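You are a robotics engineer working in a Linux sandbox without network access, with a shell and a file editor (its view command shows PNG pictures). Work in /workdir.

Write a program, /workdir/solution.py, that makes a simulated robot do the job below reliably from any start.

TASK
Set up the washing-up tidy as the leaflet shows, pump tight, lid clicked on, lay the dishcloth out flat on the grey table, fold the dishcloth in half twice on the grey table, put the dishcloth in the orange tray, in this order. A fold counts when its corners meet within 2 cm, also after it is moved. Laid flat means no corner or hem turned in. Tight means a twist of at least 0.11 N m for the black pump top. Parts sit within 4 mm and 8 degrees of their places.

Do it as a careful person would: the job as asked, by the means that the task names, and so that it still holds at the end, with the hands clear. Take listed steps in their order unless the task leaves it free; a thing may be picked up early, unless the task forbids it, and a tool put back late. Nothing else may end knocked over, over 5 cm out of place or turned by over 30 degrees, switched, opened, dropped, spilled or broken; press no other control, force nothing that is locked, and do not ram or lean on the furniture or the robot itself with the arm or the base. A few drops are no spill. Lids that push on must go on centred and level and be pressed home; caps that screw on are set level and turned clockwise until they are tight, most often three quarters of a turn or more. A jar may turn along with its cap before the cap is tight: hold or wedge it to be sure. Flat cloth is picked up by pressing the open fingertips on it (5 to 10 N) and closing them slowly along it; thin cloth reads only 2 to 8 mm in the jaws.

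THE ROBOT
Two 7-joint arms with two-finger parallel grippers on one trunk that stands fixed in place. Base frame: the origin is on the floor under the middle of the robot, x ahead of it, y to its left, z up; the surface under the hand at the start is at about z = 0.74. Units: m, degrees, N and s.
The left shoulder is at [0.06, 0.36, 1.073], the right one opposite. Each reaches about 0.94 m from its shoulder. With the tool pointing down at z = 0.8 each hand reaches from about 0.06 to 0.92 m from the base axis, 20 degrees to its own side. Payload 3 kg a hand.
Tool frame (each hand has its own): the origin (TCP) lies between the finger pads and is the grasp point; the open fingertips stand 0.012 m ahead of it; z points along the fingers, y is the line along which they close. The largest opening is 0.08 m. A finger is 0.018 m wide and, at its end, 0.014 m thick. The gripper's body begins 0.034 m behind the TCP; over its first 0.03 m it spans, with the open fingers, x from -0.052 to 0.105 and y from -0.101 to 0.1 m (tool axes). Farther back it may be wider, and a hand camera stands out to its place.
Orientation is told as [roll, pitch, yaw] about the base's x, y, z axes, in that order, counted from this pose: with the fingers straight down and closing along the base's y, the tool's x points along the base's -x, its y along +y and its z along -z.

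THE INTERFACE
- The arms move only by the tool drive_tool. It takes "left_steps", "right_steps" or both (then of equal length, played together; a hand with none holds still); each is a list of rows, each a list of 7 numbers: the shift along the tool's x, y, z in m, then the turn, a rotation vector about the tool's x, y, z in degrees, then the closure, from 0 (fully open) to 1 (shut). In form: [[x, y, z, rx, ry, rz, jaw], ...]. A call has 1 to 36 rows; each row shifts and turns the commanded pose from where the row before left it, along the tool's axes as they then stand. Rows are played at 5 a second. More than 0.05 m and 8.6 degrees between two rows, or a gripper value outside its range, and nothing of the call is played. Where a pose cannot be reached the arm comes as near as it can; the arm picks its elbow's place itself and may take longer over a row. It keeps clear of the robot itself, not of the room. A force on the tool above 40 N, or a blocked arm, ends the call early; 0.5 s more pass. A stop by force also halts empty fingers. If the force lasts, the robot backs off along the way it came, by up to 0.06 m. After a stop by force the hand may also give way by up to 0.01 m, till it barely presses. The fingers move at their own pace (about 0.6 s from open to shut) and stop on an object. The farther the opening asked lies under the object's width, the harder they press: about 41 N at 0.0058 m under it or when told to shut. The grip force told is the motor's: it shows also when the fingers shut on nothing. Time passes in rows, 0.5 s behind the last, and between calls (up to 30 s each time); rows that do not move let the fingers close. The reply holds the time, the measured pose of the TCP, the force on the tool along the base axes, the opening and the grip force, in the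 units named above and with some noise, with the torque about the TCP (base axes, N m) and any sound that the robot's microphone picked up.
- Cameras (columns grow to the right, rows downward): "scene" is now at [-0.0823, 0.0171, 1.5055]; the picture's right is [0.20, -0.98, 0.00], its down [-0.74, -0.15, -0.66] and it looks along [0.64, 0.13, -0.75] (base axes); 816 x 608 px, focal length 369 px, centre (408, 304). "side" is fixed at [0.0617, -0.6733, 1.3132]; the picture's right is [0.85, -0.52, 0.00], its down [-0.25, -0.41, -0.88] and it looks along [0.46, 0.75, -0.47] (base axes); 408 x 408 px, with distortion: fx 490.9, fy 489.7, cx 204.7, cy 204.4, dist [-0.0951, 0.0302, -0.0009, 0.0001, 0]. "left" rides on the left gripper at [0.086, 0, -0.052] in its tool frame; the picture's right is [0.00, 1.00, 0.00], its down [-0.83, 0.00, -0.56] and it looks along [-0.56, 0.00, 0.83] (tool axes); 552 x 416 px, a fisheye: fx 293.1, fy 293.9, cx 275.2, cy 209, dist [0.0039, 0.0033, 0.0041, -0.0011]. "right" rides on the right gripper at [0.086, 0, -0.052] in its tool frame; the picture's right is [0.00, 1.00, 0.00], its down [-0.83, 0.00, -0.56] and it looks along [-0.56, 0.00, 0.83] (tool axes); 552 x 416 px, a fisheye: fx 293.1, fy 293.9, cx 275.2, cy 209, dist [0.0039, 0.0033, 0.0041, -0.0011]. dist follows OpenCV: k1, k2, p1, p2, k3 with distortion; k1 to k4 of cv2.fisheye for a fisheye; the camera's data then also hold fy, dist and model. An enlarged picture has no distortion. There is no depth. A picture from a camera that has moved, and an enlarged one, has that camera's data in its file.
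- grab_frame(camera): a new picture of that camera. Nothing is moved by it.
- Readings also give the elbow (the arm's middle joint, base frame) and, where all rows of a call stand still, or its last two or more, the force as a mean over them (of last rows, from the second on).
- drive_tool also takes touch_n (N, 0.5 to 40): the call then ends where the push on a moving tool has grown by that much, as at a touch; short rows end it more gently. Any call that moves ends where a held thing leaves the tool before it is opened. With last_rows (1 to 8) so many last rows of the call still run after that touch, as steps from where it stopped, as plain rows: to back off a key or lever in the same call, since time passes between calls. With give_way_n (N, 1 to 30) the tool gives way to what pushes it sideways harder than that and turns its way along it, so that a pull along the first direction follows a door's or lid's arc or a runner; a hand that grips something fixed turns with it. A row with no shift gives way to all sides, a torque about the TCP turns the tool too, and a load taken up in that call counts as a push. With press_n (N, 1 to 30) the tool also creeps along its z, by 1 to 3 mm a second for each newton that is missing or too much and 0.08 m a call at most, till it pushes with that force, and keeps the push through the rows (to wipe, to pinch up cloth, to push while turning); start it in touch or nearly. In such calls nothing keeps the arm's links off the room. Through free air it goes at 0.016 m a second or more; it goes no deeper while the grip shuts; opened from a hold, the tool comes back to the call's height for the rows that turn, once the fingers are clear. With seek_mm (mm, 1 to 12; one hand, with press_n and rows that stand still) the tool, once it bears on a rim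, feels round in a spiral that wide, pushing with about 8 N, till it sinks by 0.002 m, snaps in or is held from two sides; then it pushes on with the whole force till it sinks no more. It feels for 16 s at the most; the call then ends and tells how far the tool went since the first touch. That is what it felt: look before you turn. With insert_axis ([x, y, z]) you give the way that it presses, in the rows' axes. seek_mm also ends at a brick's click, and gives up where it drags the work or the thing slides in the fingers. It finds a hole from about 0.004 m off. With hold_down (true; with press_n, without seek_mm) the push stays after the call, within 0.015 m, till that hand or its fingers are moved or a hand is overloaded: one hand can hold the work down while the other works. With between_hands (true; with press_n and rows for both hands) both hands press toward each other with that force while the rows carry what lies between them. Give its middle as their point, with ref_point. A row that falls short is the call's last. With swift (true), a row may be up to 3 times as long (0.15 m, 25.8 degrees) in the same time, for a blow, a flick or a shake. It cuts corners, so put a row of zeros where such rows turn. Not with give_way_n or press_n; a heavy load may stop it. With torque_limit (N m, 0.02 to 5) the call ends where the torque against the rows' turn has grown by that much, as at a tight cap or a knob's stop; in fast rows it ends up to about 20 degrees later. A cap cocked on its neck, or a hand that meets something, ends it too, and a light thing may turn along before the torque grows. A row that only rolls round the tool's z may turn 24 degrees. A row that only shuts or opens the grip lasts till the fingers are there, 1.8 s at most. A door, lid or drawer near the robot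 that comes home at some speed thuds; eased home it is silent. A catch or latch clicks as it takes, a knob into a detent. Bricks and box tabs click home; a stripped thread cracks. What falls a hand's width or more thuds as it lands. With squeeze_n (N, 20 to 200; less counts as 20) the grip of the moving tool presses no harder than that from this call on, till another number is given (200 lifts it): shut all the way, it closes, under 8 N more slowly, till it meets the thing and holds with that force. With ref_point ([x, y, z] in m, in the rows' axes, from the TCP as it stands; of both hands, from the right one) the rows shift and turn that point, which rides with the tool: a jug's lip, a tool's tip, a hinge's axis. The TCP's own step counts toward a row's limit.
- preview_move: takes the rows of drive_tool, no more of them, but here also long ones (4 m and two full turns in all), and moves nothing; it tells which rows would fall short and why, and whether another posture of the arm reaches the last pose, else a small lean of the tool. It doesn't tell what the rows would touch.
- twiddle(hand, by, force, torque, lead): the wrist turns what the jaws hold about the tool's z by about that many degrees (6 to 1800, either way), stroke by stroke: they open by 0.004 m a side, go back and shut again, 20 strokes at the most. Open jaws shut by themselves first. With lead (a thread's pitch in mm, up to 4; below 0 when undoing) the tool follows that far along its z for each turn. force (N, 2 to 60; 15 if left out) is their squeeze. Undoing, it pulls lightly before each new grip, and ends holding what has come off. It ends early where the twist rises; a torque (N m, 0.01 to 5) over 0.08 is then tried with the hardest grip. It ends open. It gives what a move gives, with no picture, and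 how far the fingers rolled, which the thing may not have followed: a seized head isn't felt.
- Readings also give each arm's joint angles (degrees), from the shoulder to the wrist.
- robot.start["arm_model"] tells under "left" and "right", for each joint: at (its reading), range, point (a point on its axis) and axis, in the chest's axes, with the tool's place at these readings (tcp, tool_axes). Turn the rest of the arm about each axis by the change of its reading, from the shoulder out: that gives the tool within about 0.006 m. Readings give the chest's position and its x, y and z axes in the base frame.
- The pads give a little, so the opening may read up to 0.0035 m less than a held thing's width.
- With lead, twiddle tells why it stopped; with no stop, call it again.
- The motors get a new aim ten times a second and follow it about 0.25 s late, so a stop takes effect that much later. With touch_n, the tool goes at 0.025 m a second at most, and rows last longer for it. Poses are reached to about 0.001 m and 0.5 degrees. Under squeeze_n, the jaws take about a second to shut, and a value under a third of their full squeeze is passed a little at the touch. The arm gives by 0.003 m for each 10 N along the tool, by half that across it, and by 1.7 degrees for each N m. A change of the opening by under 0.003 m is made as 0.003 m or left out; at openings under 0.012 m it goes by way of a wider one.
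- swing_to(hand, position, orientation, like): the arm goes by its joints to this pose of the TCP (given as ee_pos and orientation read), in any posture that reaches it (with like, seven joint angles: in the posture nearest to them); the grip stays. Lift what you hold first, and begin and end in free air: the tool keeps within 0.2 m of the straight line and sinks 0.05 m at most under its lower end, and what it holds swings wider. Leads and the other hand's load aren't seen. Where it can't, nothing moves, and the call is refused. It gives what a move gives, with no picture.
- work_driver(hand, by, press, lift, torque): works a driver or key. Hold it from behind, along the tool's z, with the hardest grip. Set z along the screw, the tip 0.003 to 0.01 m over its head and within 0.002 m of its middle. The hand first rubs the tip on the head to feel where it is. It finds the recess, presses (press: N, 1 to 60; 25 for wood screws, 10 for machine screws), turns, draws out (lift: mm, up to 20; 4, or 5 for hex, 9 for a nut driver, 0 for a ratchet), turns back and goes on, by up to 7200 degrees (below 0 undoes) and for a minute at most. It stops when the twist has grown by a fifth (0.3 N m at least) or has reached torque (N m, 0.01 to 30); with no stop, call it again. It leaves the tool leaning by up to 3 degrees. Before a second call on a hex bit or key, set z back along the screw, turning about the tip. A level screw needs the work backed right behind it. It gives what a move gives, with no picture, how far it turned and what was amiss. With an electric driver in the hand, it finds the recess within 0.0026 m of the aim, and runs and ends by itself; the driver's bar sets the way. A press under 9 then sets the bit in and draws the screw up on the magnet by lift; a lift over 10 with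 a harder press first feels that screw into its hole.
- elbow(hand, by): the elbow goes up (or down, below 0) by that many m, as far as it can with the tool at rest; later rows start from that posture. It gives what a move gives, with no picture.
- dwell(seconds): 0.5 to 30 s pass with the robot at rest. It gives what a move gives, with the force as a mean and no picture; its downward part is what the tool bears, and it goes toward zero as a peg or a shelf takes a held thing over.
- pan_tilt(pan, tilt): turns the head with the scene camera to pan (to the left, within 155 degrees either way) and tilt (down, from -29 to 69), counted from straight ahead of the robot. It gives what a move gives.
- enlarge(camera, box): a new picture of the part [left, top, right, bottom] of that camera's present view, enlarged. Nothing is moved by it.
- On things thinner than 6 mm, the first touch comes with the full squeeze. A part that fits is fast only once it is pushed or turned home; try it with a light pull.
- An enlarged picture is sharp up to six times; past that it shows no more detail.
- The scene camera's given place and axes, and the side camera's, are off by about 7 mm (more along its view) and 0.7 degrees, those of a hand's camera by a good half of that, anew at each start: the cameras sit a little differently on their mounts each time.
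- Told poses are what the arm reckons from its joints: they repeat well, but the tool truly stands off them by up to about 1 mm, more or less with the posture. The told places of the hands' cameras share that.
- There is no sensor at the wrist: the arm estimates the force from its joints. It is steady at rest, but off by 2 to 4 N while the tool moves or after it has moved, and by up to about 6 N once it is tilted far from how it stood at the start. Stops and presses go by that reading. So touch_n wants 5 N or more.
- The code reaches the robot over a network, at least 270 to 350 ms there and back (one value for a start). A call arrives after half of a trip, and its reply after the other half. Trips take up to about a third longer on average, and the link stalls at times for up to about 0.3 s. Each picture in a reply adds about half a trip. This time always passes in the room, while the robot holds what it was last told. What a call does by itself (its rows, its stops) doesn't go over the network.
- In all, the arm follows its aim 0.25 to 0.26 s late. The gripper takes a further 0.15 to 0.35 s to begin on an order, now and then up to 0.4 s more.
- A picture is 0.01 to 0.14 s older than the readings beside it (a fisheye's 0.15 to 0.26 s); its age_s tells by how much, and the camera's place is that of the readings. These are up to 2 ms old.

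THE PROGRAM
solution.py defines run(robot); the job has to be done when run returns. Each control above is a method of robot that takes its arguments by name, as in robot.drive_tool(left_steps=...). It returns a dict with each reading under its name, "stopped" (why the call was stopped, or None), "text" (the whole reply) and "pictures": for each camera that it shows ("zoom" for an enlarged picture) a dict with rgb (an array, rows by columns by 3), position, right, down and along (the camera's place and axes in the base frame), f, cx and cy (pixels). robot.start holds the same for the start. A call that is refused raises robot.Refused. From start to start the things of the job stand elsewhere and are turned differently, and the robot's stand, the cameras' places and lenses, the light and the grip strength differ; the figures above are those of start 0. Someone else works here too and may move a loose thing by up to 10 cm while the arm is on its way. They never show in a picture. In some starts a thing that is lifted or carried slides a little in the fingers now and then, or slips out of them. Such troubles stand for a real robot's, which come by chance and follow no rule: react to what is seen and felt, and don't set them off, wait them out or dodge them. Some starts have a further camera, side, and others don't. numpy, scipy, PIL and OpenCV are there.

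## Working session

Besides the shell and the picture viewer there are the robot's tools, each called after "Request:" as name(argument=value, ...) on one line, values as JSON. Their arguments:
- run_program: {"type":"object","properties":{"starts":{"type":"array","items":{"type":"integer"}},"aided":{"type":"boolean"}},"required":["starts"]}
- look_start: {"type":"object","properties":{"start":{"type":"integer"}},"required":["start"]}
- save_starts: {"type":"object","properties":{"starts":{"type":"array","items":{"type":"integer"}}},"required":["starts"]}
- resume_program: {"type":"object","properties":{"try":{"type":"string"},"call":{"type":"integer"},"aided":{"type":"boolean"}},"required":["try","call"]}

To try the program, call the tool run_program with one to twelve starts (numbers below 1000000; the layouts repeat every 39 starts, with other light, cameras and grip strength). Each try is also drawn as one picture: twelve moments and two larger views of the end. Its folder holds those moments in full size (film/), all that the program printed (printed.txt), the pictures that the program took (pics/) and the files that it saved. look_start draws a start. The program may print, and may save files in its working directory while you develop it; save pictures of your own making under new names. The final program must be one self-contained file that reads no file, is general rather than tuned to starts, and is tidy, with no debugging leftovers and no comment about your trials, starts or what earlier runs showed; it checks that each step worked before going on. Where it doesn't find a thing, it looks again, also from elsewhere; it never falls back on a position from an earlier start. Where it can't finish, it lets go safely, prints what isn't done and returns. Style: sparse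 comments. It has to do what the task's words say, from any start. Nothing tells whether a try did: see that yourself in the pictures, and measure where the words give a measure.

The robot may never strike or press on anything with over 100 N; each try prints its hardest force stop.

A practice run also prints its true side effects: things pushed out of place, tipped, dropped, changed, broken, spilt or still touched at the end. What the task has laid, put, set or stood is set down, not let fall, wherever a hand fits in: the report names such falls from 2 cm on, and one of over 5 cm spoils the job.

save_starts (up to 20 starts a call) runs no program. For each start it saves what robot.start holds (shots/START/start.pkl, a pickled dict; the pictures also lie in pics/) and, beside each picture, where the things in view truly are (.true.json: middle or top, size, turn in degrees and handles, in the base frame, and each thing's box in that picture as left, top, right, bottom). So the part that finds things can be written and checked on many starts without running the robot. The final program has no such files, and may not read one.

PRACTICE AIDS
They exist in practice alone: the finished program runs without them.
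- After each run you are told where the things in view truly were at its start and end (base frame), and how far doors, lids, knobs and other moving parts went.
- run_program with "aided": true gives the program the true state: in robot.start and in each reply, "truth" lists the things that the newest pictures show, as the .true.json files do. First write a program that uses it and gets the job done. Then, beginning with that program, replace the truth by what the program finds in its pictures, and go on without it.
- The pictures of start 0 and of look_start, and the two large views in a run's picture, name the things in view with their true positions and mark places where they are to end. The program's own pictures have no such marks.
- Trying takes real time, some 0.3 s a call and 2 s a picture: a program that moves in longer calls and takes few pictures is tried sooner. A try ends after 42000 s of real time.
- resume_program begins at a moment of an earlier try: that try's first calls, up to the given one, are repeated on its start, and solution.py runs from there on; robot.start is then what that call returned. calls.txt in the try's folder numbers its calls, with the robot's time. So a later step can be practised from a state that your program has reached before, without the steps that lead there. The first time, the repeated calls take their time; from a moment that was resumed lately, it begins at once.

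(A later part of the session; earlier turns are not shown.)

View /tmp/z8.png

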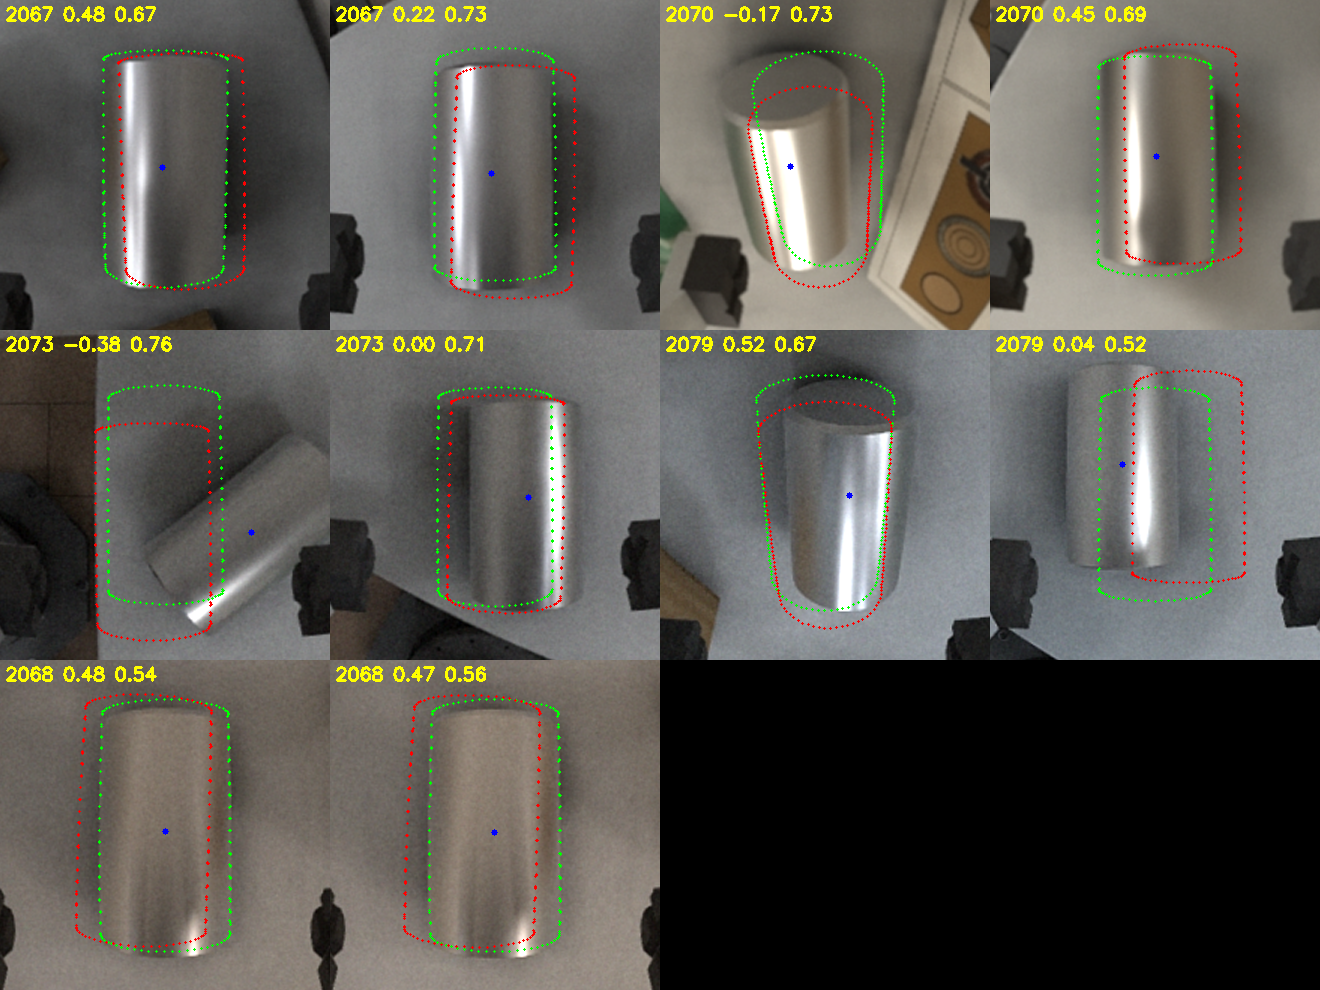

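```bash
cd /workdir; for s in 2077 2072 2067 2070; do echo == $s; grep -B4 -E "TROUBLE.*(left the tool|slipped|in the way)" runs/034_start$s/log.txt | grep -vE "^--|SEEN|REFUSED" | cut -c1-175 | head -22; done
```

```text
== 2077
  #203 t412.1 drive[1]  L[0.3751,0.1298,0.7632] o[0.2,44.9,-119.7] F[-0.6,-1.6,-3.5] T[0.45,-0.15,-0.01] g0.0310  
   gap 0.031
  #204 t414.1 drive[6]  L[0.3747,0.1298,0.8828] o[0.1,44.9,-119.7] F[-0.6,-2.1,-4.6] T[0.41,-0.2,0.02] g0.0310  
  #205 t416.9 swing  L[0.4105,0.2163,0.8883] o[-0.3,29.4,-125.2] F[-0.1,-1.4,-1.8] T[0.24,-0.11,0.17] g0.0000 STOP:stopped (left hand): the held thing left the tool 
TROUBLE the left arm was stopped: stopped (left hand): the held thing left the tool; the commanded pose is now the measured one
  #221 t451.0 drive[2] {'touch_n': 8} L[0.4399,0.2575,0.7675] o[-0.1,15.1,-132.1] F[-0.8,-1.2,-0.1] T[0.08,-0.06,0.1] g0.0521  
  #222 t452.6 drive[1]  L[0.4399,0.2576,0.7675] o[-0.1,15.1,-132.1] F[-0.8,-1.3,-0.1] T[0.07,-0.04,0.08] g0.0304  
   gap 0.0304
  #223 t454.1 drive[6]  L[0.4399,0.2581,0.8395] o[-0.1,15.0,-132.1] F[-0.7,-1.7,-1.7] T[0.14,-0.1,0.01] g0.0000 STOP:row 4 (left hand): the held thing left the tool 
TROUBLE the brush has slipped
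  #260 t540.6 drive[1]  L[0.3985,0.4709,0.7632] o[0.3,44.9,0.6] F[0.7,-0.4,0.2] T[-0.25,0.16,-0.16] g0.0307  
   gap 0.0307
  #261 t542.6 drive[6]  L[0.3986,0.4709,0.8833] o[0.2,44.9,0.5] F[-0.8,0.0,-1.6] T[-0.22,0.03,-0.33] g0.0307  
  #262 t546.0 swing  L[0.3925,0.4475,0.9183] o[-37.6,10.0,-73.9] F[-1.2,-1.1,-0.1] T[-0.22,-0.03,-0.29] g0.0000 STOP:stopped (left hand): the held thing left the tool {'heard'
TROUBLE the left arm was stopped: stopped (left hand): the held thing left the tool; the commanded pose is now the measured one
== 2072
  #330 t732.3 drive[1]  L[0.4134,0.2346,0.8022] o[0.0,-0.2,-39.8] F[-1.0,0.2,1.6] T[-0.06,-0.16,0.03] g0.0438  
   gap 0.0438
  #331 t734.4 drive[6]  L[0.4135,0.2346,0.9226] o[0.0,-0.1,-39.8] F[-2.0,1.1,-2.6] T[-0.14,-0.4,-0.25] g0.0438  
  #332 t736.3 swing  L[0.5286,0.2626,0.9369] o[-0.2,0.8,-13.4] F[0.1,1.5,-2.6] T[0.0,-0.1,-0.02] g0.0238 STOP:stopped (left hand): the held thing left the tool {'heard': 'thud
TROUBLE the left arm was stopped: stopped (left hand): the held thing left the tool; the commanded pose is now the measured one
== 2067
  #82 t244.2 drive[2] {'touch_n': 8} L[0.4808,0.1504,0.8136] o[0.0,0.0,-140.1] F[0.5,1.3,0.5] T[-0.25,0.09,0.11] g0.0698  
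  #83 t246.2 drive[1]  L[0.4808,0.1505,0.8137] o[0.0,0.1,-140.1] F[0.6,1.3,0.6] T[-0.25,0.1,0.1] g0.0493  
   gap 0.0493
  #84 t247.8 drive[6]  L[0.4808,0.151,0.896] o[0.2,0.2,-140.1] F[-0.4,1.7,0.4] T[-0.16,-0.09,-0.01] g0.0393 STOP:row 5 (left hand): the held thing left the tool 
TROUBLE the bottle has slipped
== 2070
  #218 t-1.0 grab_ {'camera': 'left'}   
  #219 t507.0 drive[1]  L[0.3582,0.1287,0.8303] o[-0.1,10.2,39.8] F[-1.5,-0.1,0.6] T[-0.02,-0.3,0.23] g0.0762  
  #220 t510.4 drive[2] {'touch_n': 8} L[0.3595,0.1282,0.7787] o[-0.4,10.2,39.7] F[-1.4,0.3,2.7] T[-0.01,-0.26,0.25] g0.0762 STOP:row 2 (left hand): touch 
TROUBLE something is in the way
  #235 t540.7 drive[2] {'touch_n': 8} L[0.3848,0.056,0.7693] o[-0.1,0.1,170.2] F[0.1,-0.5,1.6] T[0.09,-0.09,0.12] g0.0758  
  #236 t542.7 drive[1]  L[0.3848,0.0561,0.7694] o[-0.1,0.1,170.2] F[0.1,-0.5,1.5] T[0.1,-0.09,0.09] g0.0544  
   gap 0.0544
  #237 t544.8 drive[6]  L[0.3847,0.0562,0.8893] o[-0.1,0.1,170.2] F[-0.2,-0.6,-0.2] T[0.12,-0.15,-0.1] g0.0326 STOP:row 6 (left hand): the held thing left the tool 
TROUBLE the dish has slipped
  #291 t652.3 drive[3] {'touch_n': 8} L[0.6125,0.2011,0.8026] o[0.1,0.1,170.0] F[-1.0,-0.4,2.0] T[0.25,-0.2,-0.05] g0.0643  
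  #292 t654.2 drive[1]  L[0.6124,0.2013,0.8021] o[0.1,0.1,170.0] F[-0.4,-1.0,1.7] T[0.29,-0.12,-0.11] g0.0439  
   gap 0.0439
  #293 t656.0 drive[6]  L[0.6119,0.2015,0.8934] o[0.1,0.2,170.0] F[0.3,-1.0,0.2] T[0.26,-0.07,0.07] g0.0112 STOP:row 5 (left hand): the held thing left the tool 
TROUBLE the tin has slipped
  #381 t-1.0 grab_ {'camera': 'left'}   
  #382 t900.6 drive[1]  L[0.3345,0.0738,0.8212] o[-0.3,45.0,-154.2] F[-1.9,-0.4,2.2] T[-0.24,-0.14,0.25] g0.0636  
  #383 t902.9 drive[3] {'touch_n': 8} L[0.3342,0.0734,0.7968] o[-0.3,45.0,-154.3] F[-0.8,-1.2,2.3] T[0.1,-0.19,0.35] g0.0636 STOP:row 2 (left hand): touch 
TROUBLE something is in the way
  #398 t-1.0 grab_ {'camera': 'left'}   
  #399 t945.7 drive[1]  L[0.3379,0.067,0.822] o[0.0,44.9,-154.1] F[-1.5,-0.8,1.9] T[-0.19,-0.04,0.31] g0.0636  
  #400 t947.9 drive[3] {'touch_n': 8} L[0.3377,0.0674,0.7963] o[-0.2,45.0,-154.3] F[-1.6,-1.8,3.9] T[0.11,-0.1,0.29] g0.0639 STOP:row 2 (left hand): touch 
TROUBLE something is in the way
```

```bash
cd /workdir; ls; wc -l src/* dev/r_mix.py dev/b.sh; cat dev/b.sh; cat dev/r_mix.py
```

```text
dev
pics
runs
shots
solution.py
src
start0
   451 src/a_core.py
    78 src/b_room.py
    70 src/c_view.py
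   376 src/d_parts.py
   153 src/e_sheet.py
   333 src/f_tidy.py
   150 src/g_courses.py
   469 src/g_laundry.py
    18 src/h_run.py
    51 dev/r_mix.py
     3 dev/b.sh
  2152 total
cd /workdir
if [ "$1" = final ]; then python3 dev/build.py final src/a_core.py src/b_room.py src/c_view.py src/e_sheet.py src/d_parts.py src/f_tidy.py src/g_courses.py src/g_laundry.py src/h_run.py
else python3 dev/build.py $2 src/a_core.py src/b_room.py src/c_view.py dev/told.py src/e_sheet.py src/d_parts.py src/f_tidy.py src/g_courses.py src/g_laundry.py src/h_run.py dev/$1.py; fi
_look = Eyes.look
def look(self, wide=False):
    got = {}
    call = self.body.call
    def spy(control, **a):
        got['r'] = call(control, **a); return got['r']
    self.body.call = spy
    try: sight = _look(self, wide)
    finally: del self.body.call
    if _LOG.get('keep') and 'runs' in os.getcwd():
        p = dict(got['r']['pictures']['left' if wide else 'zoom']); p['rgb'] = cv2.imencode('.png', np.asarray(p['rgb'], np.uint8))[1]
        with open('sights.pkl', 'ab') as f:
            pickle.dump(dict(tag=_LOG['keep'], n=_LOG['n'], wide=wide, picture=p, holder=self.hand.axes, tcp=self.hand.pos, gap=self.hand.gap, mount=self.mount, grey=self.grey,
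                             truth={NAMES.get(k, k): v for k, v in _LOG['truth'].items()}, things={k: tuple(v) for k, v in self.room.things.items()},
                             edges=(self.room.front, self.room.wall), fitted=list(self.room.fitted), load=self.hand.load), f)
    return sight
Eyes.look = look
def topple(tidy, name, grip, origin, random):
    hand, room = tidy.hand, tidy.room
    solids, options = room.solids()[1:], []
    for k in range(150):
        yaw = random.uniform(0, 360); foot = origin.pos + random.normal(0, 0.02 + k / 3000, 3) * (1, 1, 0)
        if foot[0] < room.front + 0.09 or clearance(solids, spheres_of(name, toppled(name, foot + ROUND[name][-1][-1] / 2 * heading(yaw), yaw))) < 0.008: continue
        for roll in range(0, 360, 90):
            pose = Pose(at_height(foot, TABLE + ROUND[name][0][0] * np.sin(np.radians(55))), spin(yaw * UP) @ spin([0, 55, 0]) @ spin(roll * UP))
            options.append((*tool_on(pose, grip), k / 50, yaw))
    station = hand.swing(hand.stations(options, room.solids(), OPEN, 0.1), room.solids())
    tidy.lower(station.pos, 0.008); hand.set_gap(OPEN); tidy.origin, hand.load = None, np.zeros((0, 4))
    hand.move(station.above)
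    log('TOPPLED', name, 'toward', round(station.tag))
    return station.tag
_run, _pick = run, Tidy.pick
def pick(self, name, stations, width):
    origin = self.room.things[name]
    grip = _pick(self, name, stations, width)
    if name in _LOG.get('topple', []) and not lies(origin):
        _LOG['topple'].remove(name)
        topple(self, name, grip, origin, np.random.default_rng(start_no()))
        raise Trouble('toppled ' + name)
    return grip
Tidy.pick = pick
def run(robot):
    n = start_no(); _LOG['keep'] = 'x'
    _LOG['cap'] = 2200; _LOG['cloth first'] = range(1000, 2000)
    if 2000 <= n < 3000:
        _LOG['topple'] = [['bottle', 'tin'], ['brush', 'tin'], ['bottle', 'brush']][n % 3]; Laundry.work = lambda self: None
    if 1000 <= n < 2000: Tidy.work = lambda self: None
    try: _run(robot)
    except TimeoutError: log('FAILED cap'); print('cap')
    C, op, top = true_cloth()
    print('corners apart %.0f mm, open %.2f' % (1000 * norm(C[:, None] - C).max(), op))
```

```bash
cd /workdir; cat src/a_core.py
```

```text
"""Sets up the washing-up tidy, lays the dishcloth flat, folds it twice and puts it in the tray."""
from collections import namedtuple
from contextlib import suppress

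import cv2
import numpy as np
from scipy import ndimage
from scipy.optimize import least_squares
from scipy.spatial.transform import Rotation

TABLE = 0.74
AHEAD, LEFT, UP = np.eye(3)
OPEN = 0.08
GIVE = 0.00045  # m per N that the arm yields downward


class Trouble(Exception):
    """A step did not work out."""


# ---------------------------------------------------------------- geometry

def vec(*parts):
    return np.hstack(parts).astype(float)


def norm(v):
    return np.linalg.norm(v, axis=-1)


def unit(v):
    return v / np.maximum(norm(v), 1e-12)[..., None]


def wrap(angle, period=360.0):
    return (angle + period / 2) % period - period / 2


def heading(angle):
    a = np.radians(angle)
    return np.stack([np.cos(a), np.sin(a), np.zeros_like(a)], -1)


def bearing(v):
    return np.degrees(np.arctan2(v[..., 1], v[..., 0]))


def at_height(p, z):
    return vec(p[:2], z)


def spin(rotvec):
    return Rotation.from_rotvec(rotvec, degrees=True).as_matrix()


def spin_of(matrix):
    return Rotation.from_matrix(matrix).as_rotvec(degrees=True)


def tool_axes(yaw, pitch=0.0, roll=0.0):
    return Rotation.from_euler('xyz', [roll, pitch, yaw], degrees=True).as_matrix() * [-1, 1, -1]


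def apply(matrix, v):
    return (matrix @ v[..., None])[..., 0]


def spins(rotvecs):
    return spin(rotvecs.reshape(-1, 3)).reshape(rotvecs.shape + (3,))


def lattice(*ranges):
    return np.stack(np.meshgrid(*ranges, indexing='ij'), -1).reshape(-1, len(ranges))


def balls(points, radius=0.0):
    points = np.atleast_2d(points)
    return np.c_[points, np.full(len(points), radius)]


# ---------------------------------------------------------------- obstacles

def box(centre, size, axes=np.eye(3)):
    def distance(points):
        d = np.abs((points - centre) @ axes) - np.asarray(size) / 2
        return norm(np.maximum(d, 0)) + np.minimum(d.max(-1), 0)
    return distance


def cylinder(foot, axis, radius, low, high):
    def distance(points):
        d = points - foot
        along = d @ axis
        across = np.sqrt(np.maximum((d * d).sum(-1) - along ** 2, 0)) - radius
        beyond = np.maximum(low - along, along - high)
        return np.hypot(np.maximum(across, 0), np.maximum(beyond, 0)) + np.minimum(np.maximum(across, beyond), 0)
    return distance


def half_space(point, normal):
    return lambda points: (points - point) @ normal


def cluster(spheres):
    def distance(points):
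        squares = (points ** 2).sum(-1)[..., None] - 2 * points @ spheres[:, :3].T + (spheres[:, :3] ** 2).sum(-1)
        return (np.sqrt(np.maximum(squares, 0)) - spheres[:, 3]).min(-1)
    return distance


def clearance(solids, spheres):
    """Least distance of each set of spheres (..., n, 4) from the solids."""
    least = np.full(spheres.shape[:-2], 1.0)
    for solid in solids:
        least = np.minimum(least, (solid(spheres[..., :3]) - spheres[..., 3]).min(-1))
    return least


def separation(first, second):
    """Least distance between two sets of spheres (..., n, 4)."""
    a, b = first[..., :3], second[..., :3]
    squares = (a ** 2).sum(-1)[..., :, None] - 2 * a @ np.swapaxes(b, -1, -2) + (b ** 2).sum(-1)[..., None, :]
    return (np.sqrt(np.maximum(squares, 0)) - first[..., :, None, 3] - second[..., None, :, 3]).min((-1, -2))


def carried(spheres, pos, axes):
    centres = spheres[:, :3] @ np.swapaxes(axes, -1, -2) + pos[..., None, :]
    return np.concatenate([centres, np.broadcast_to(spheres[:, 3:], centres.shape[:-1] + (1,))], -1)


def finger_spheres(gap):
    outline = [(0, 0.012), (0.014, 0.012), (0, -0.002), (0.016, -0.002), (0.021, -0.014), (0.027, -0.027)]
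    return balls([(x, side * (gap / 2 + y), z) for side in (-1, 1) for x in (-0.009, 0, 0.009) for y, z in outline])


PALM = np.vstack([
    balls(lattice([-0.012, 0.012], np.linspace(-0.093, 0.093, 15), [-0.043]), 0.009),
    balls(lattice([0], np.linspace(-0.082, 0.082, 7), [-0.062, -0.09]), 0.022),
    balls(lattice([-0.043], [-0.008, 0.008], [-0.051, -0.073]), 0.01),
    balls([(0.094, 0, -0.062)], 0.021),
    balls(np.linspace((0.03, 0, -0.09), (0.075, 0, -0.07), 5), 0.009),
    balls(lattice([0], [0], [-0.125, -0.155, -0.2]), 0.046),
    balls(lattice([0], [-0.075, 0.075], [-0.13]), 0.026)])
HULL = np.vstack([PALM[PALM[:, 3] > 0.02], balls(lattice([0], [-0.035, 0, 0.035], [-0.012]), 0.025), balls((-0.038, 0, -0.062), 0.019)])


# ---------------------------------------------------------------- kinematics

class Chain:
    """Kinematics of one arm, for many postures at once (angles in degrees)."""

    def __init__(self, model, chest, chest_axes, side):
        frame = np.array(chest_axes, float).T
        self.at = np.array(model['at'], float)
        self.low, self.high = np.array(model['range'], float).T
        self.points = np.array(model['point']) @ frame.T + chest
        self.axes = unit(np.array(model['axis']) @ frame.T)
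        self.tcp = frame @ model['tcp'] + chest
        self.tool = Rotation.from_matrix(frame @ np.array(model['tool_axes']).T).as_matrix()
        shoulder, _, upper, elbow, wrist, _, last = self.points
        ahead = self.axes[4] * np.sign(self.axes[4] @ (wrist - elbow))
        inward = -side * self.axes[5]
        self.flesh = {
            2: np.vstack([balls(np.linspace(shoulder, upper, 4)[1:], 0.075), balls(elbow + side * 0.05 * self.axes[3], 0.066)]),
            3: np.vstack([balls(elbow - side * 0.05 * self.axes[3], 0.066), balls(wrist - 0.37 * ahead, 0.07)]),
            4: np.vstack([balls([wrist - d * ahead for d in (0.3, 0.24)], 0.064),
                          balls([wrist - d * ahead + s * inward for d, s in ((0.18, 0.04), (0.12, 0.07), (0.06, 0.08))], 0.052),
                          balls(wrist + 0.07 * inward, 0.061)]),
            5: np.vstack([balls(np.linspace(wrist, last - 0.145 * self.tool[:, 2], 3), 0.054), balls(last - 0.045 * self.tool[:, 2], 0.05)])}

    def links(self, q):
        turn, shift, frames = np.eye(3), np.zeros(3), []
        for i in range(7):
            a = np.radians(q[..., i] - self.at[i])[..., None, None]
            k = np.cross(np.eye(3), self.axes[i])
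            step = np.eye(3) + np.sin(a) * k + (1 - np.cos(a)) * (k @ k)
            shift = shift + apply(turn, self.points[i] - step @ self.points[i])
            turn = turn @ step
            frames.append((turn, shift))
        return frames

    def pose(self, q):
        turn, shift = self.links(q)[-1]
        return turn @ self.tcp + shift, turn @ self.tool

    def spheres(self, q):
        frames = self.links(q)
        return np.concatenate([carried(s, frames[i][1], frames[i][0]) for i, s in self.flesh.items()], -2)

    def approach(self, q, pos, axes, rounds, swivel=None):
        """Least joint motion toward the pose; with swivel, the elbow goes that far out of the arm's upright plane."""
        for _ in range(rounds):
            frames = self.links(q)
            points = np.stack([turn @ p + shift for (turn, shift), p in zip(frames, self.points)], -2)
            hinges = np.stack([turn @ a for (turn, _), a in zip(frames, self.axes)], -2)
            turn, shift = frames[-1]
            now = turn @ self.tcp + shift
            twist = 0.5 * np.cross(turn @ self.tool, axes, axis=-2).sum(-1)
            error = np.concatenate([pos - now, 0.3 * twist], -1)
            slope = np.concatenate([np.cross(hinges, now[..., None, :] - points), 0.3 * hinges], -1)
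            if swivel is not None:
                across = unit(np.cross(UP, points[..., 4, :] - self.points[0]))
                out = ((points[..., 3, :] - self.points[0]) * across).sum(-1)
                lever = (np.cross(hinges, points[..., 3:4, :] - points) * across[..., None, :]).sum(-1) * (np.arange(7) < 3)
                error = np.concatenate([error, 0.3 * (swivel - out)[..., None]], -1)
                slope = np.concatenate([slope, 0.3 * lever[..., None]], -1)
            damped = np.swapaxes(slope, -1, -2) @ slope + 2e-5 * np.eye(error.shape[-1])
            step = np.degrees(slope @ np.linalg.solve(damped, error[..., None]))[..., 0]
            q = q + step / np.maximum(np.abs(step).max(-1, keepdims=True) / 25, 1)
        return q

    def solve(self, pos, axes, swivel):
        wrist = pos - 0.207 * axes[..., 2] - self.points[0]
        q = np.zeros(pos.shape[:-1] + (7,)) + [0, 0, 0, 120, 0, 60, 0]
        q[..., 0] = bearing(wrist) * self.axes[0, 2]
        q[..., 1] = np.interp(norm(wrist[..., :2]), [0.3, 0.55, 0.8], [-35, 5, 65])
        q[..., 3] = np.interp(norm(wrist), [0.3, 0.55, 0.8], [165, 125, 45])
        for _ in range(2):
            turn, _ = self.links(q)[-1]
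            now = turn @ self.tool
            rest = np.swapaxes(now, -1, -2) @ axes
            roll = np.degrees(np.arctan2(rest[..., 1, 0] - rest[..., 0, 1], rest[..., 0, 0] + rest[..., 1, 1]))
            q[..., 6] += roll * np.sign(self.axes[6] @ self.tool[:, 2])
            q = self.approach(q, pos, axes, 9, swivel)
        middle = (self.low + self.high) / 2
        return self.approach(middle + wrap(q - middle), pos, axes, 3)

    def follow(self, q, positions, axes):
        """Postures along a path (first index), and for each step whether the arm gets there in comfort."""
        path = []
        for p, a in zip(positions, axes):
            q = self.approach(q, p, a, 3)
            path.append(q)
        path = np.array(path)
        p, a = self.pose(path)
        reached = (norm(p - positions) < 0.001) & (np.abs(a - axes).max((-1, -2)) < 0.01)
        return path, reached & (self.leeway(path) > 3) & (path[..., 3] > 30)

    def leeway(self, q):
        return np.minimum(q - self.low, self.high - q).min(-1)


# ---------------------------------------------------------------- the robot

Pose = namedtuple('Pose', 'pos axes')
Station = namedtuple('Station', 'cost pos axes above q room tag')


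class Hand:
    def __init__(self, body, name, side):
        start = body.robot.start
        self.body, self.name, self.side = body, name, side
        self.chain = Chain(start['arm_model'][name], np.array(start['chest position']), start['chest axes'], side)
        self.load = np.zeros((0, 4))
        self.read(start)
        self.aim = Pose(self.pos, self.axes)
        self.jaw = self.closure

    def read(self, reply):
        if self.name + '_ee_pos' in reply:
            self.pos, angles, self.force, self.torque, self.q = (
                np.array(reply[f'{self.name}_{key}'], float) for key in ('ee_pos', 'orientation', 'ft_force', 'ft_torque', 'joint angles'))
            self.axes = tool_axes(*angles[::-1])
            self.gap = reply[self.name + '_finger_gap']
            self.closure = 1.0 if reply[self.name + '_grasp_force'] > 5 else float(np.clip(1 - self.gap / OPEN, 0, 1))

    @property
    def other(self):
        return self.body.right if self.side > 0 else self.body.left

    def spheres(self, q, load=None):
        load = self.load if load is None else load
        own = np.vstack([PALM, finger_spheres(self.gap), load])
        return np.concatenate([self.chain.spheres(q), carried(own, *self.chain.pose(q))], -2)

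    def hull(self, q):
        return np.concatenate([self.chain.spheres(q), carried(HULL, *self.chain.pose(q))], -2)

    def bulk(self):
        return cluster(self.hull(self.q))

    def stations(self, options, solids, gap, rise, margin=0.003, load=None, near=(), alone=False, keep=40):
        """Ranks tool poses (pos, axes, cost, tag) that can be reached straight down from `rise` above.

        The solids in `near` only have to clear the palm and the arm.
        """
        if not options:
            return []
        pos, axes, cost = (np.array([o[i] for o in options], float) for i in range(3))
        fingers = finger_spheres(gap) if load is None else np.vstack([finger_spheres(gap), load])
        solids, near, mate = list(solids), list(near), [] if alone else [self.other.bulk()]
        room = clearance(solids + near, carried(PALM, pos, axes))
        for share in (0, 0.15, 0.4, 1):
            ok = room > margin
            lifted = pos[ok] + share * rise * UP
            room[ok] = np.minimum(room[ok], clearance(solids, carried(fingers, lifted, axes[ok])))
            if share:
                room[ok] = np.minimum(room[ok], clearance(solids + near, carried(PALM, lifted, axes[ok])))
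        wrist = norm(pos - 0.207 * axes[..., 2] - self.chain.points[0])
        usable = np.flatnonzero((room > margin) & (wrist < 0.81))
        order = usable[np.argsort((cost + crowding(room))[usable])]
        found = []
        for first in range(0, len(order), keep):
            swivels = -self.side * np.array([0, 0.07, 0.15, -0.07])
            index = np.repeat(order[first:first + keep], len(swivels))
            swivel = np.tile(swivels, len(index) // len(swivels))
            heights = np.linspace(0, rise, 2 + int(rise / 0.03))[:, None, None] * UP
            q = self.chain.solve(pos[index], axes[index], swivel)
            path, fine = self.chain.follow(q, pos[index] + heights, np.broadcast_to(axes[index], (len(heights),) + axes[index].shape))
            arm_room = clearance(solids + near + mate, self.chain.spheres(path)).min(0)
            hand_room = clearance(mate, carried(PALM, pos[index] + heights, axes[index])).min(0)
            strain = (np.maximum(15 - self.chain.leeway(path).min(0), 0) / 10 + np.maximum(12 - np.abs(path[..., 5]).min(0), 0) / 6
                      + np.maximum(45 - path[..., 3].min(0), 0) / 15 + np.abs(path[-1] - self.q).max(-1) / 300 + (q[:, 2] / 90) ** 2)
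            total = cost[index] + crowding(room[index]) + crowding(np.minimum(arm_room, hand_room) / 2) + strain
            for k in np.flatnonzero(fine.all(0) & (arm_room > margin + 0.003) & (hand_room > 0.01)):
                i = index[k]
                found.append(Station(total[k], pos[i], axes[i], pos[i] + rise * UP, path[-1, k], room[i], options[i][3]))
            if len(found) > 5:
                break
        return sorted(found, key=lambda s: s.cost)

    def swing_room(self, start, end, solids, level):
        """Clearance of a move by the joints, or -1 if it strays or tips what is held."""
        q = np.linspace(start, end, 3 + int(np.abs(end - start).max() / 4))
        pos, axes = self.chain.pose(q)
        line = np.linspace(pos[0], pos[-1], 20)
        stray = norm(pos[:, None] - line).min(1).max() > 0.17 or pos[:, 2].min() < min(pos[0, 2], pos[-1, 2]) - 0.04
        if stray or (level and (axes[:, 2] @ axes[0, 2]).min() < np.cos(np.radians(level))):
            return -1
        room = clearance(solids, self.spheres(q))
        needed = np.minimum(np.minimum(room[0] + 0.002 * np.arange(len(q)), room[-1] + 0.002 * np.arange(len(q))[::-1]) - 0.003, 0.025)
        return (room - needed).min()

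    def route(self, goal, solids, level=None):
        solids = list(solids) + [self.other.bulk()]
        if self.swing_room(self.q, goal, solids, level) > 0:
            return [goal]
        (start_pos, start_axes), (end_pos, end_axes) = self.chain.pose(self.q), self.chain.pose(goal)
        random = np.random.default_rng(0)
        for attempt in range(60):
            count = 1 + attempt % 3
            shares = (np.arange(count) + random.uniform(0.2, 0.8, count) if attempt > 2 else np.arange(count) + 0.5) / count
            q = self.q + shares[:, None] * (goal - self.q)
            pos = start_pos + shares[:, None] * (end_pos - start_pos)
            pos = pos + [0, -0.03 * self.side, 0.03] + random.uniform(-1, 1, (count, 3)) * min(0.004 * attempt, 0.12) + 0.002 * attempt * UP
            axes = self.chain.pose(q)[1]
            if level:
                lean = np.cross(apply(axes, start_axes[2]), UP)
                axes = spin(np.degrees(np.arcsin(np.clip(norm(lean), 0, 1)))[:, None] * unit(lean)) @ axes
            q = self.chain.approach(q, pos, axes, 8)
            stops = [self.q, *q, goal]
            free = self.chain.leeway(q).min() > 3 and clearance(solids, self.spheres(q)).min() > 0.02
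            if free and all(self.swing_room(a, b, solids, level) > 0 for a, b in zip(stops, stops[1:])):
                return stops[1:]
        return None

    def swing(self, stations, solids, level=None):
        """Goes above the first of the stations to which there is a free way."""
        for station in stations[:8]:
            route = self.route(station.q, solids, level)
            if route is None:
                continue
            try:
                for q in route:
                    pos, axes = (station.above, station.axes) if q is route[-1] else self.chain.pose(q)
                    angles = Rotation.from_matrix(axes * [-1, 1, -1]).as_euler('xyz', degrees=True)
                    reply = self.body.call('swing_to', hand=self.name, position=pos.tolist(), orientation=angles.tolist(), like=q.tolist())
                    self.aim = Pose(self.pos, self.axes) if reply['stopped'] else Pose(pos, axes)
                    if reply['stopped']:
                        raise Trouble(f'the {self.name} arm was stopped: {reply["stopped"]}')
                return station
            except self.body.robot.Refused as e:
                log('   REFUSED', e)  #DEV
                continue
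        raise Trouble(f'there is no free way for the {self.name} arm')

    def go_home(self, solids):
        pos = vec(0.4, 0.36 if self.side > 0 else -0.48, 1.1)
        if norm(self.pos - pos) > 0.03:
            self.swing(self.stations([(pos, tool_axes(yaw), abs(yaw) / 50, None) for yaw in (0, -20, 20)], solids, self.gap, 0.0), solids)

    def park(self, solids):
        try:
            self.go_home(solids)
        except Trouble:
            self.other.go_home(solids)
            self.go_home(solids)

    def rows(self, poses):
        rows = []
        for pos, axes, jaw in poses:
            rows.append([*((pos - self.aim.pos) @ self.aim.axes).tolist(), *spin_of(self.aim.axes.T @ axes).tolist(), float(jaw)])
            self.aim, self.jaw = Pose(pos, axes), float(jaw)
        return rows

    def resync(self, stopped, pressed):
        """Rows count from the commanded pose, which stops and presses shift."""
        if stopped:
            self.aim = Pose(self.pos, self.axes)
            if abs(self.closure - self.jaw) > 0.05:
                self.jaw = self.closure
        elif pressed:
            self.aim = Pose(self.pos - GIVE * self.force[2] * UP, self.aim.axes)
        elif norm(self.force) < 7 and (norm(self.aim.pos - self.pos) > 0.005 or norm(spin_of(self.aim.axes @ self.axes.T)) > 1.5):
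            self.aim = Pose(self.pos, self.axes)

    def path(self, pos=None, axes=None, step=0.03, turn=7.0, count=1, start=None):
        start = start or self.aim
        shift = np.zeros(3) if pos is None else pos - start[0]
        rotvec = np.zeros(3) if axes is None else spin_of(axes @ start[1].T)
        count = int(max(count, np.ceil(norm(shift) / step), np.ceil(norm(rotvec) / turn)))
        return [(start[0] + s * shift, spin(s * rotvec) @ start[1], self.jaw) for s in np.arange(1, count + 1) / count]

    def move(self, pos=None, axes=None, step=0.03, turn=7.0, count=1, **options):
        return self.body.play({self: self.path(pos, axes, step, turn, count)}, **options)

    def set_gap(self, gap, **options):
        self.jaw = float(np.clip(1 - gap / OPEN, 0, 1))
        return self.move(**options)

    def press(self, force, rows, **options):
        return self.move(count=rows, press_n=force, insert_axis=(-UP @ self.axes).tolist(), **options)


def crowding(room):
    return 3 * np.exp(-np.maximum(room, 0) / 0.007)


class Body:
    def __init__(self, robot):
        self.robot = robot
        self.left, self.right = Hand(self, 'left', 1), Hand(self, 'right', -1)
        self.heard = ''

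    def call(self, control, **arguments):
        reply = getattr(self.robot, control)(**arguments)
        self.left.read(reply)
        self.right.read(reply)
        self.heard += str(reply.get('heard') or '')
        trace(self, control, arguments, reply)  #DEV
        return reply

    def play(self, paths, **options):
        rows = {hand.name + '_steps': hand.rows(poses) for hand, poses in paths.items()}
        for first in range(0, len(next(iter(rows.values()))), 36):
            reply = self.call('drive_tool', **{key: r[first:first + 36] for key, r in rows.items()}, **options)
            if reply['stopped']:
                break
        for hand in paths:
            hand.resync(reply['stopped'], 'press_n' in options)
        return reply
```

```bash
cd /workdir; cat src/b_room.py src/c_view.py src/h_run.py
```

```text
# ---------------------------------------------------------------- the things

# Round parts as stacked cylinders (radius, from, to) on their own z axis; the pump's spout lies along its x.
ROUND = {
    'bottle': [(0.025, 0, 0.076), (0.02, 0.076, 0.082), (0.013, 0.082, 0.0993)],
    'dish': [(0.028, 0, 0.028)],
    'brush': [(0.0235, 0, 0.03), (0.016, 0.03, 0.064)],
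    'tin': [(0.022, 0, 0.075)],
    'lid': [(0.0225, 0, 0.017)],
    'pump': [(0.003, 0, 0.05), (0.017, 0.05, 0.066), (0.01, 0.066, 0.09)]}
BOXES = {'base': (0.216, 0.08, 0.022), 'block': (0.048, 0.048, 0.056), 'tray': (0.19, 0.24, 0.022)}
WELLS = {'bottle': (-0.07, 0.026), 'dish': (0.0, 0.029), 'tin': (0.07, 0.023)}
STACKED = {'pump': ('bottle', 0.04), 'brush': ('dish', 0.004), 'lid': ('tin', 0.069)}
# In the leaflet's order: the heights to grip each part at, its width there, and how much higher it stands on the rim of its seat.
Part = namedtuple('Part', 'grips width rim')
PARTS = {'bottle': Part((0.069, 0.074), 0.05, 0.016), 'pump': Part((0.062,), 0.034, 0.0095), 'dish': Part((0.029,), 0.056, 0.016),
         'brush': Part((0.052,), 0.032, 0.024), 'tin': Part((0.052, 0.062), 0.044, 0.016), 'lid': Part((0.0185,), 0.045, 0.006)}
WELL_FLOOR = 0.006
COLLAR = 0.058


def upright(pos, yaw=0.0):
    return Pose(np.array(pos, float), spin(yaw * UP))


def on(pose, local):
    return pose.pos + np.asarray(local, float) @ pose.axes.T


def solids_of(name, pose):
    if name in BOXES:
        return [box(on(pose, UP * BOXES[name][2] / 2), BOXES[name], pose.axes)]
    solids = [cylinder(pose.pos, pose.axes[:, 2], *part) for part in ROUND[name]]
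    if name == 'pump':
        solids.append(box(on(pose, (0.02, 0, 0.086)), (0.028, 0.008, 0.008), pose.axes))
    return solids


def spheres_of(name, pose):
    rims = [(r * np.cos(a), r * np.sin(a), z) for r, *ends in ROUND[name] for z in ends for a in np.arange(8) * np.pi / 4]
    return balls(on(pose, rims), 0.002)


class Room:
    """What is known of where things are. The table stands square to the robot, between a wall on the left and a counter."""

    def __init__(self):
        self.things, self.fitted, self.lifted, self.offered = {}, [], set(), None
        self.front, self.wall = 0.24, 0.53
        self.cloth = np.zeros((0, 4))

    def solids(self, *without):
        solids = [half_space(TABLE * UP, UP), half_space(vec(0, self.wall, 0), vec(0, -1, 0)),
                  half_space(vec(self.front + 0.71, 0, 0), vec(-1, 0, 0)),
                  box(vec(self.front + 0.4, self.wall - 1.4, 0.5), (0.9, 1.0, 0.86)),
                  box(vec(-0.03, 0, TABLE / 2), (0.36, 1.1, TABLE)), cylinder(vec(-0.15, 0, 0), UP, 0.1, 0, 1.7)]
        if 'base' not in self.things:
            return solids + [box(vec(0.7, 0.1, TABLE), (0.9, 1.2, 0.25)), box(vec(0.9, 0.3, TABLE), (0.4, 0.8, 0.56))]
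        solids.append(box(vec(self.leaflet_foot() + 0.096, self.wall - 0.29, TABLE + 0.1325), (0.012, 0.58, 0.335), spin([0, 36, 0])))
        if len(self.cloth) and 'cloth' not in without:
            solids.append(cluster(self.cloth))
        return solids + [s for name, pose in self.things.items() if name not in without for s in solids_of(name, pose)]

    def leaflet_foot(self):
        """The leaflet leans back from a line behind the base."""
        return max(self.front + 0.45, on(self.things['base'], lattice([-0.108, 0.108], [-0.04, 0.04], [0]))[:, 0].max())

    def seat(self, name):
        if name in WELLS:
            return on(self.things['base'], (WELLS[name][0], 0, WELL_FLOOR))
        holder, height = STACKED[name]
        return self.things[holder].pos + height * UP

    def place(self, name, pose):
        """Notes where a thing is; what is fitted to the base goes along with it."""
        self.things[name] = pose
        for part in self.fitted * (name == 'base'):
            self.things[part] = Pose(self.seat(part), self.things[part].axes)
# ---------------------------------------------------------------- pictures

LENS_AT = vec(0.086, 0, -0.052)
CLEAR_SIGHT = unit(vec(-0.375, 0, 0.927))  # middle of what a hand camera sees past the fingers


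class View:
    """A picture and its camera; `mount` corrects the camera's place and turn in the frame `holder`."""

    def __init__(self, picture, holder=np.eye(3), mount=np.zeros(6)):
        self.rgb = np.asarray(picture['rgb'], np.float32)
        self.told = Pose(vec(picture['position']), Rotation.from_matrix(np.c_[picture['right'], picture['down'], picture['along']]).as_matrix())
        self.focal = vec(picture['f'], picture.get('fy', picture['f']))
        self.centre = vec(picture['cx'], picture['cy'])
        self.fisheye = np.r_[1, picture['dist']][::-1] if picture.get('model') == 'fisheye' else None
        self.holder = holder
        self.correct(mount)

    def correct(self, mount):
        self.pos = self.told.pos + self.holder @ mount[:3]
        self.axes = spin(self.holder @ mount[3:]) @ self.told.axes

    def project(self, points):
        d = (points - self.pos) @ self.axes
        if self.fisheye is None:
            return self.centre + self.focal * d[..., :2] / np.maximum(d[..., 2:], 1e-6)
        off = np.maximum(norm(d[..., :2]), 1e-9)
        angle = np.arctan2(off, d[..., 2])
        return self.centre + self.focal * d[..., :2] * (angle * np.polyval(self.fisheye, angle ** 2) / off)[..., None]

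    def rays(self, pixels):
        flat = (pixels - self.centre) / self.focal
        depth = np.ones(flat.shape[:-1])
        if self.fisheye is not None:
            angle = off = np.maximum(norm(flat), 1e-9)
            for _ in range(4):
                angle = off / np.polyval(self.fisheye, angle ** 2)
            depth = off / np.tan(angle)
        return unit(np.concatenate([flat, depth[..., None]], -1)) @ self.axes.T

    def on_plane(self, pixels, z):
        rays = self.rays(pixels)
        return self.pos + rays * ((z - self.pos[2]) / rays[..., 2])[..., None]

    def shows(self, points):
        pixels = self.project(points)
        return pixels.min() > 8 and (self.rgb.shape[1::-1] - pixels).min() > 8

    def sample(self, points, image=None):
        pixels = self.project(points).astype(np.float32)
        return cv2.remap(self.rgb if image is None else image, pixels[..., 0], pixels[..., 1], cv2.INTER_LINEAR)


def disc(radius):
    return cv2.getStructuringElement(cv2.MORPH_ELLIPSE, (2 * radius + 1,) * 2)


def ground_grid(centre, half, step, yaw=0.0):
    """Points of a level square, rows running against its x and columns against its y."""
    line = -np.arange(-half, half + step / 2, step)
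    return centre + line[:, None, None] * heading(yaw) + line[None, :, None] * heading(yaw + 90)


def viewpoints(target, distance, leans=(0, 10, 20), yaws=np.arange(-180, 180, 15.0)):
    options = []
    for lean in leans:
        for yaw in yaws:
            axes = tool_axes(yaw, 22 - lean)
            options.append((target - axes @ (distance * CLEAR_SIGHT + LENS_AT), axes, abs(lean - leans[0]) / 10, None))
    return options
def run(robot):
    body, room = Body(robot), Room()
    eyes = Eyes(body, room)
    jobs = {'setting up the tidy': Tidy, 'laying out, folding and stowing the dishcloth': Laundry}
    if start_no() in _LOG.get('cloth first', ()): jobs = dict(list(jobs.items())[::-1])  #DEV
    try:
        eyes.explore()
        for job, worker in list(jobs.items()):
            worker(body, room, eyes).work()
            del jobs[job]
            log('DONE', job)  #DEV
        print('The tidy is set up and the folded dishcloth is in the tray.')
    except (Trouble, robot.Refused) as trouble:
        log('FAILED', trouble)  #DEV
        print(f'Not done: {"; ".join(jobs)} ({trouble}).')
    for hand in (body.left, body.right):
        with suppress(Trouble):
            hand.park(room.solids())
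```

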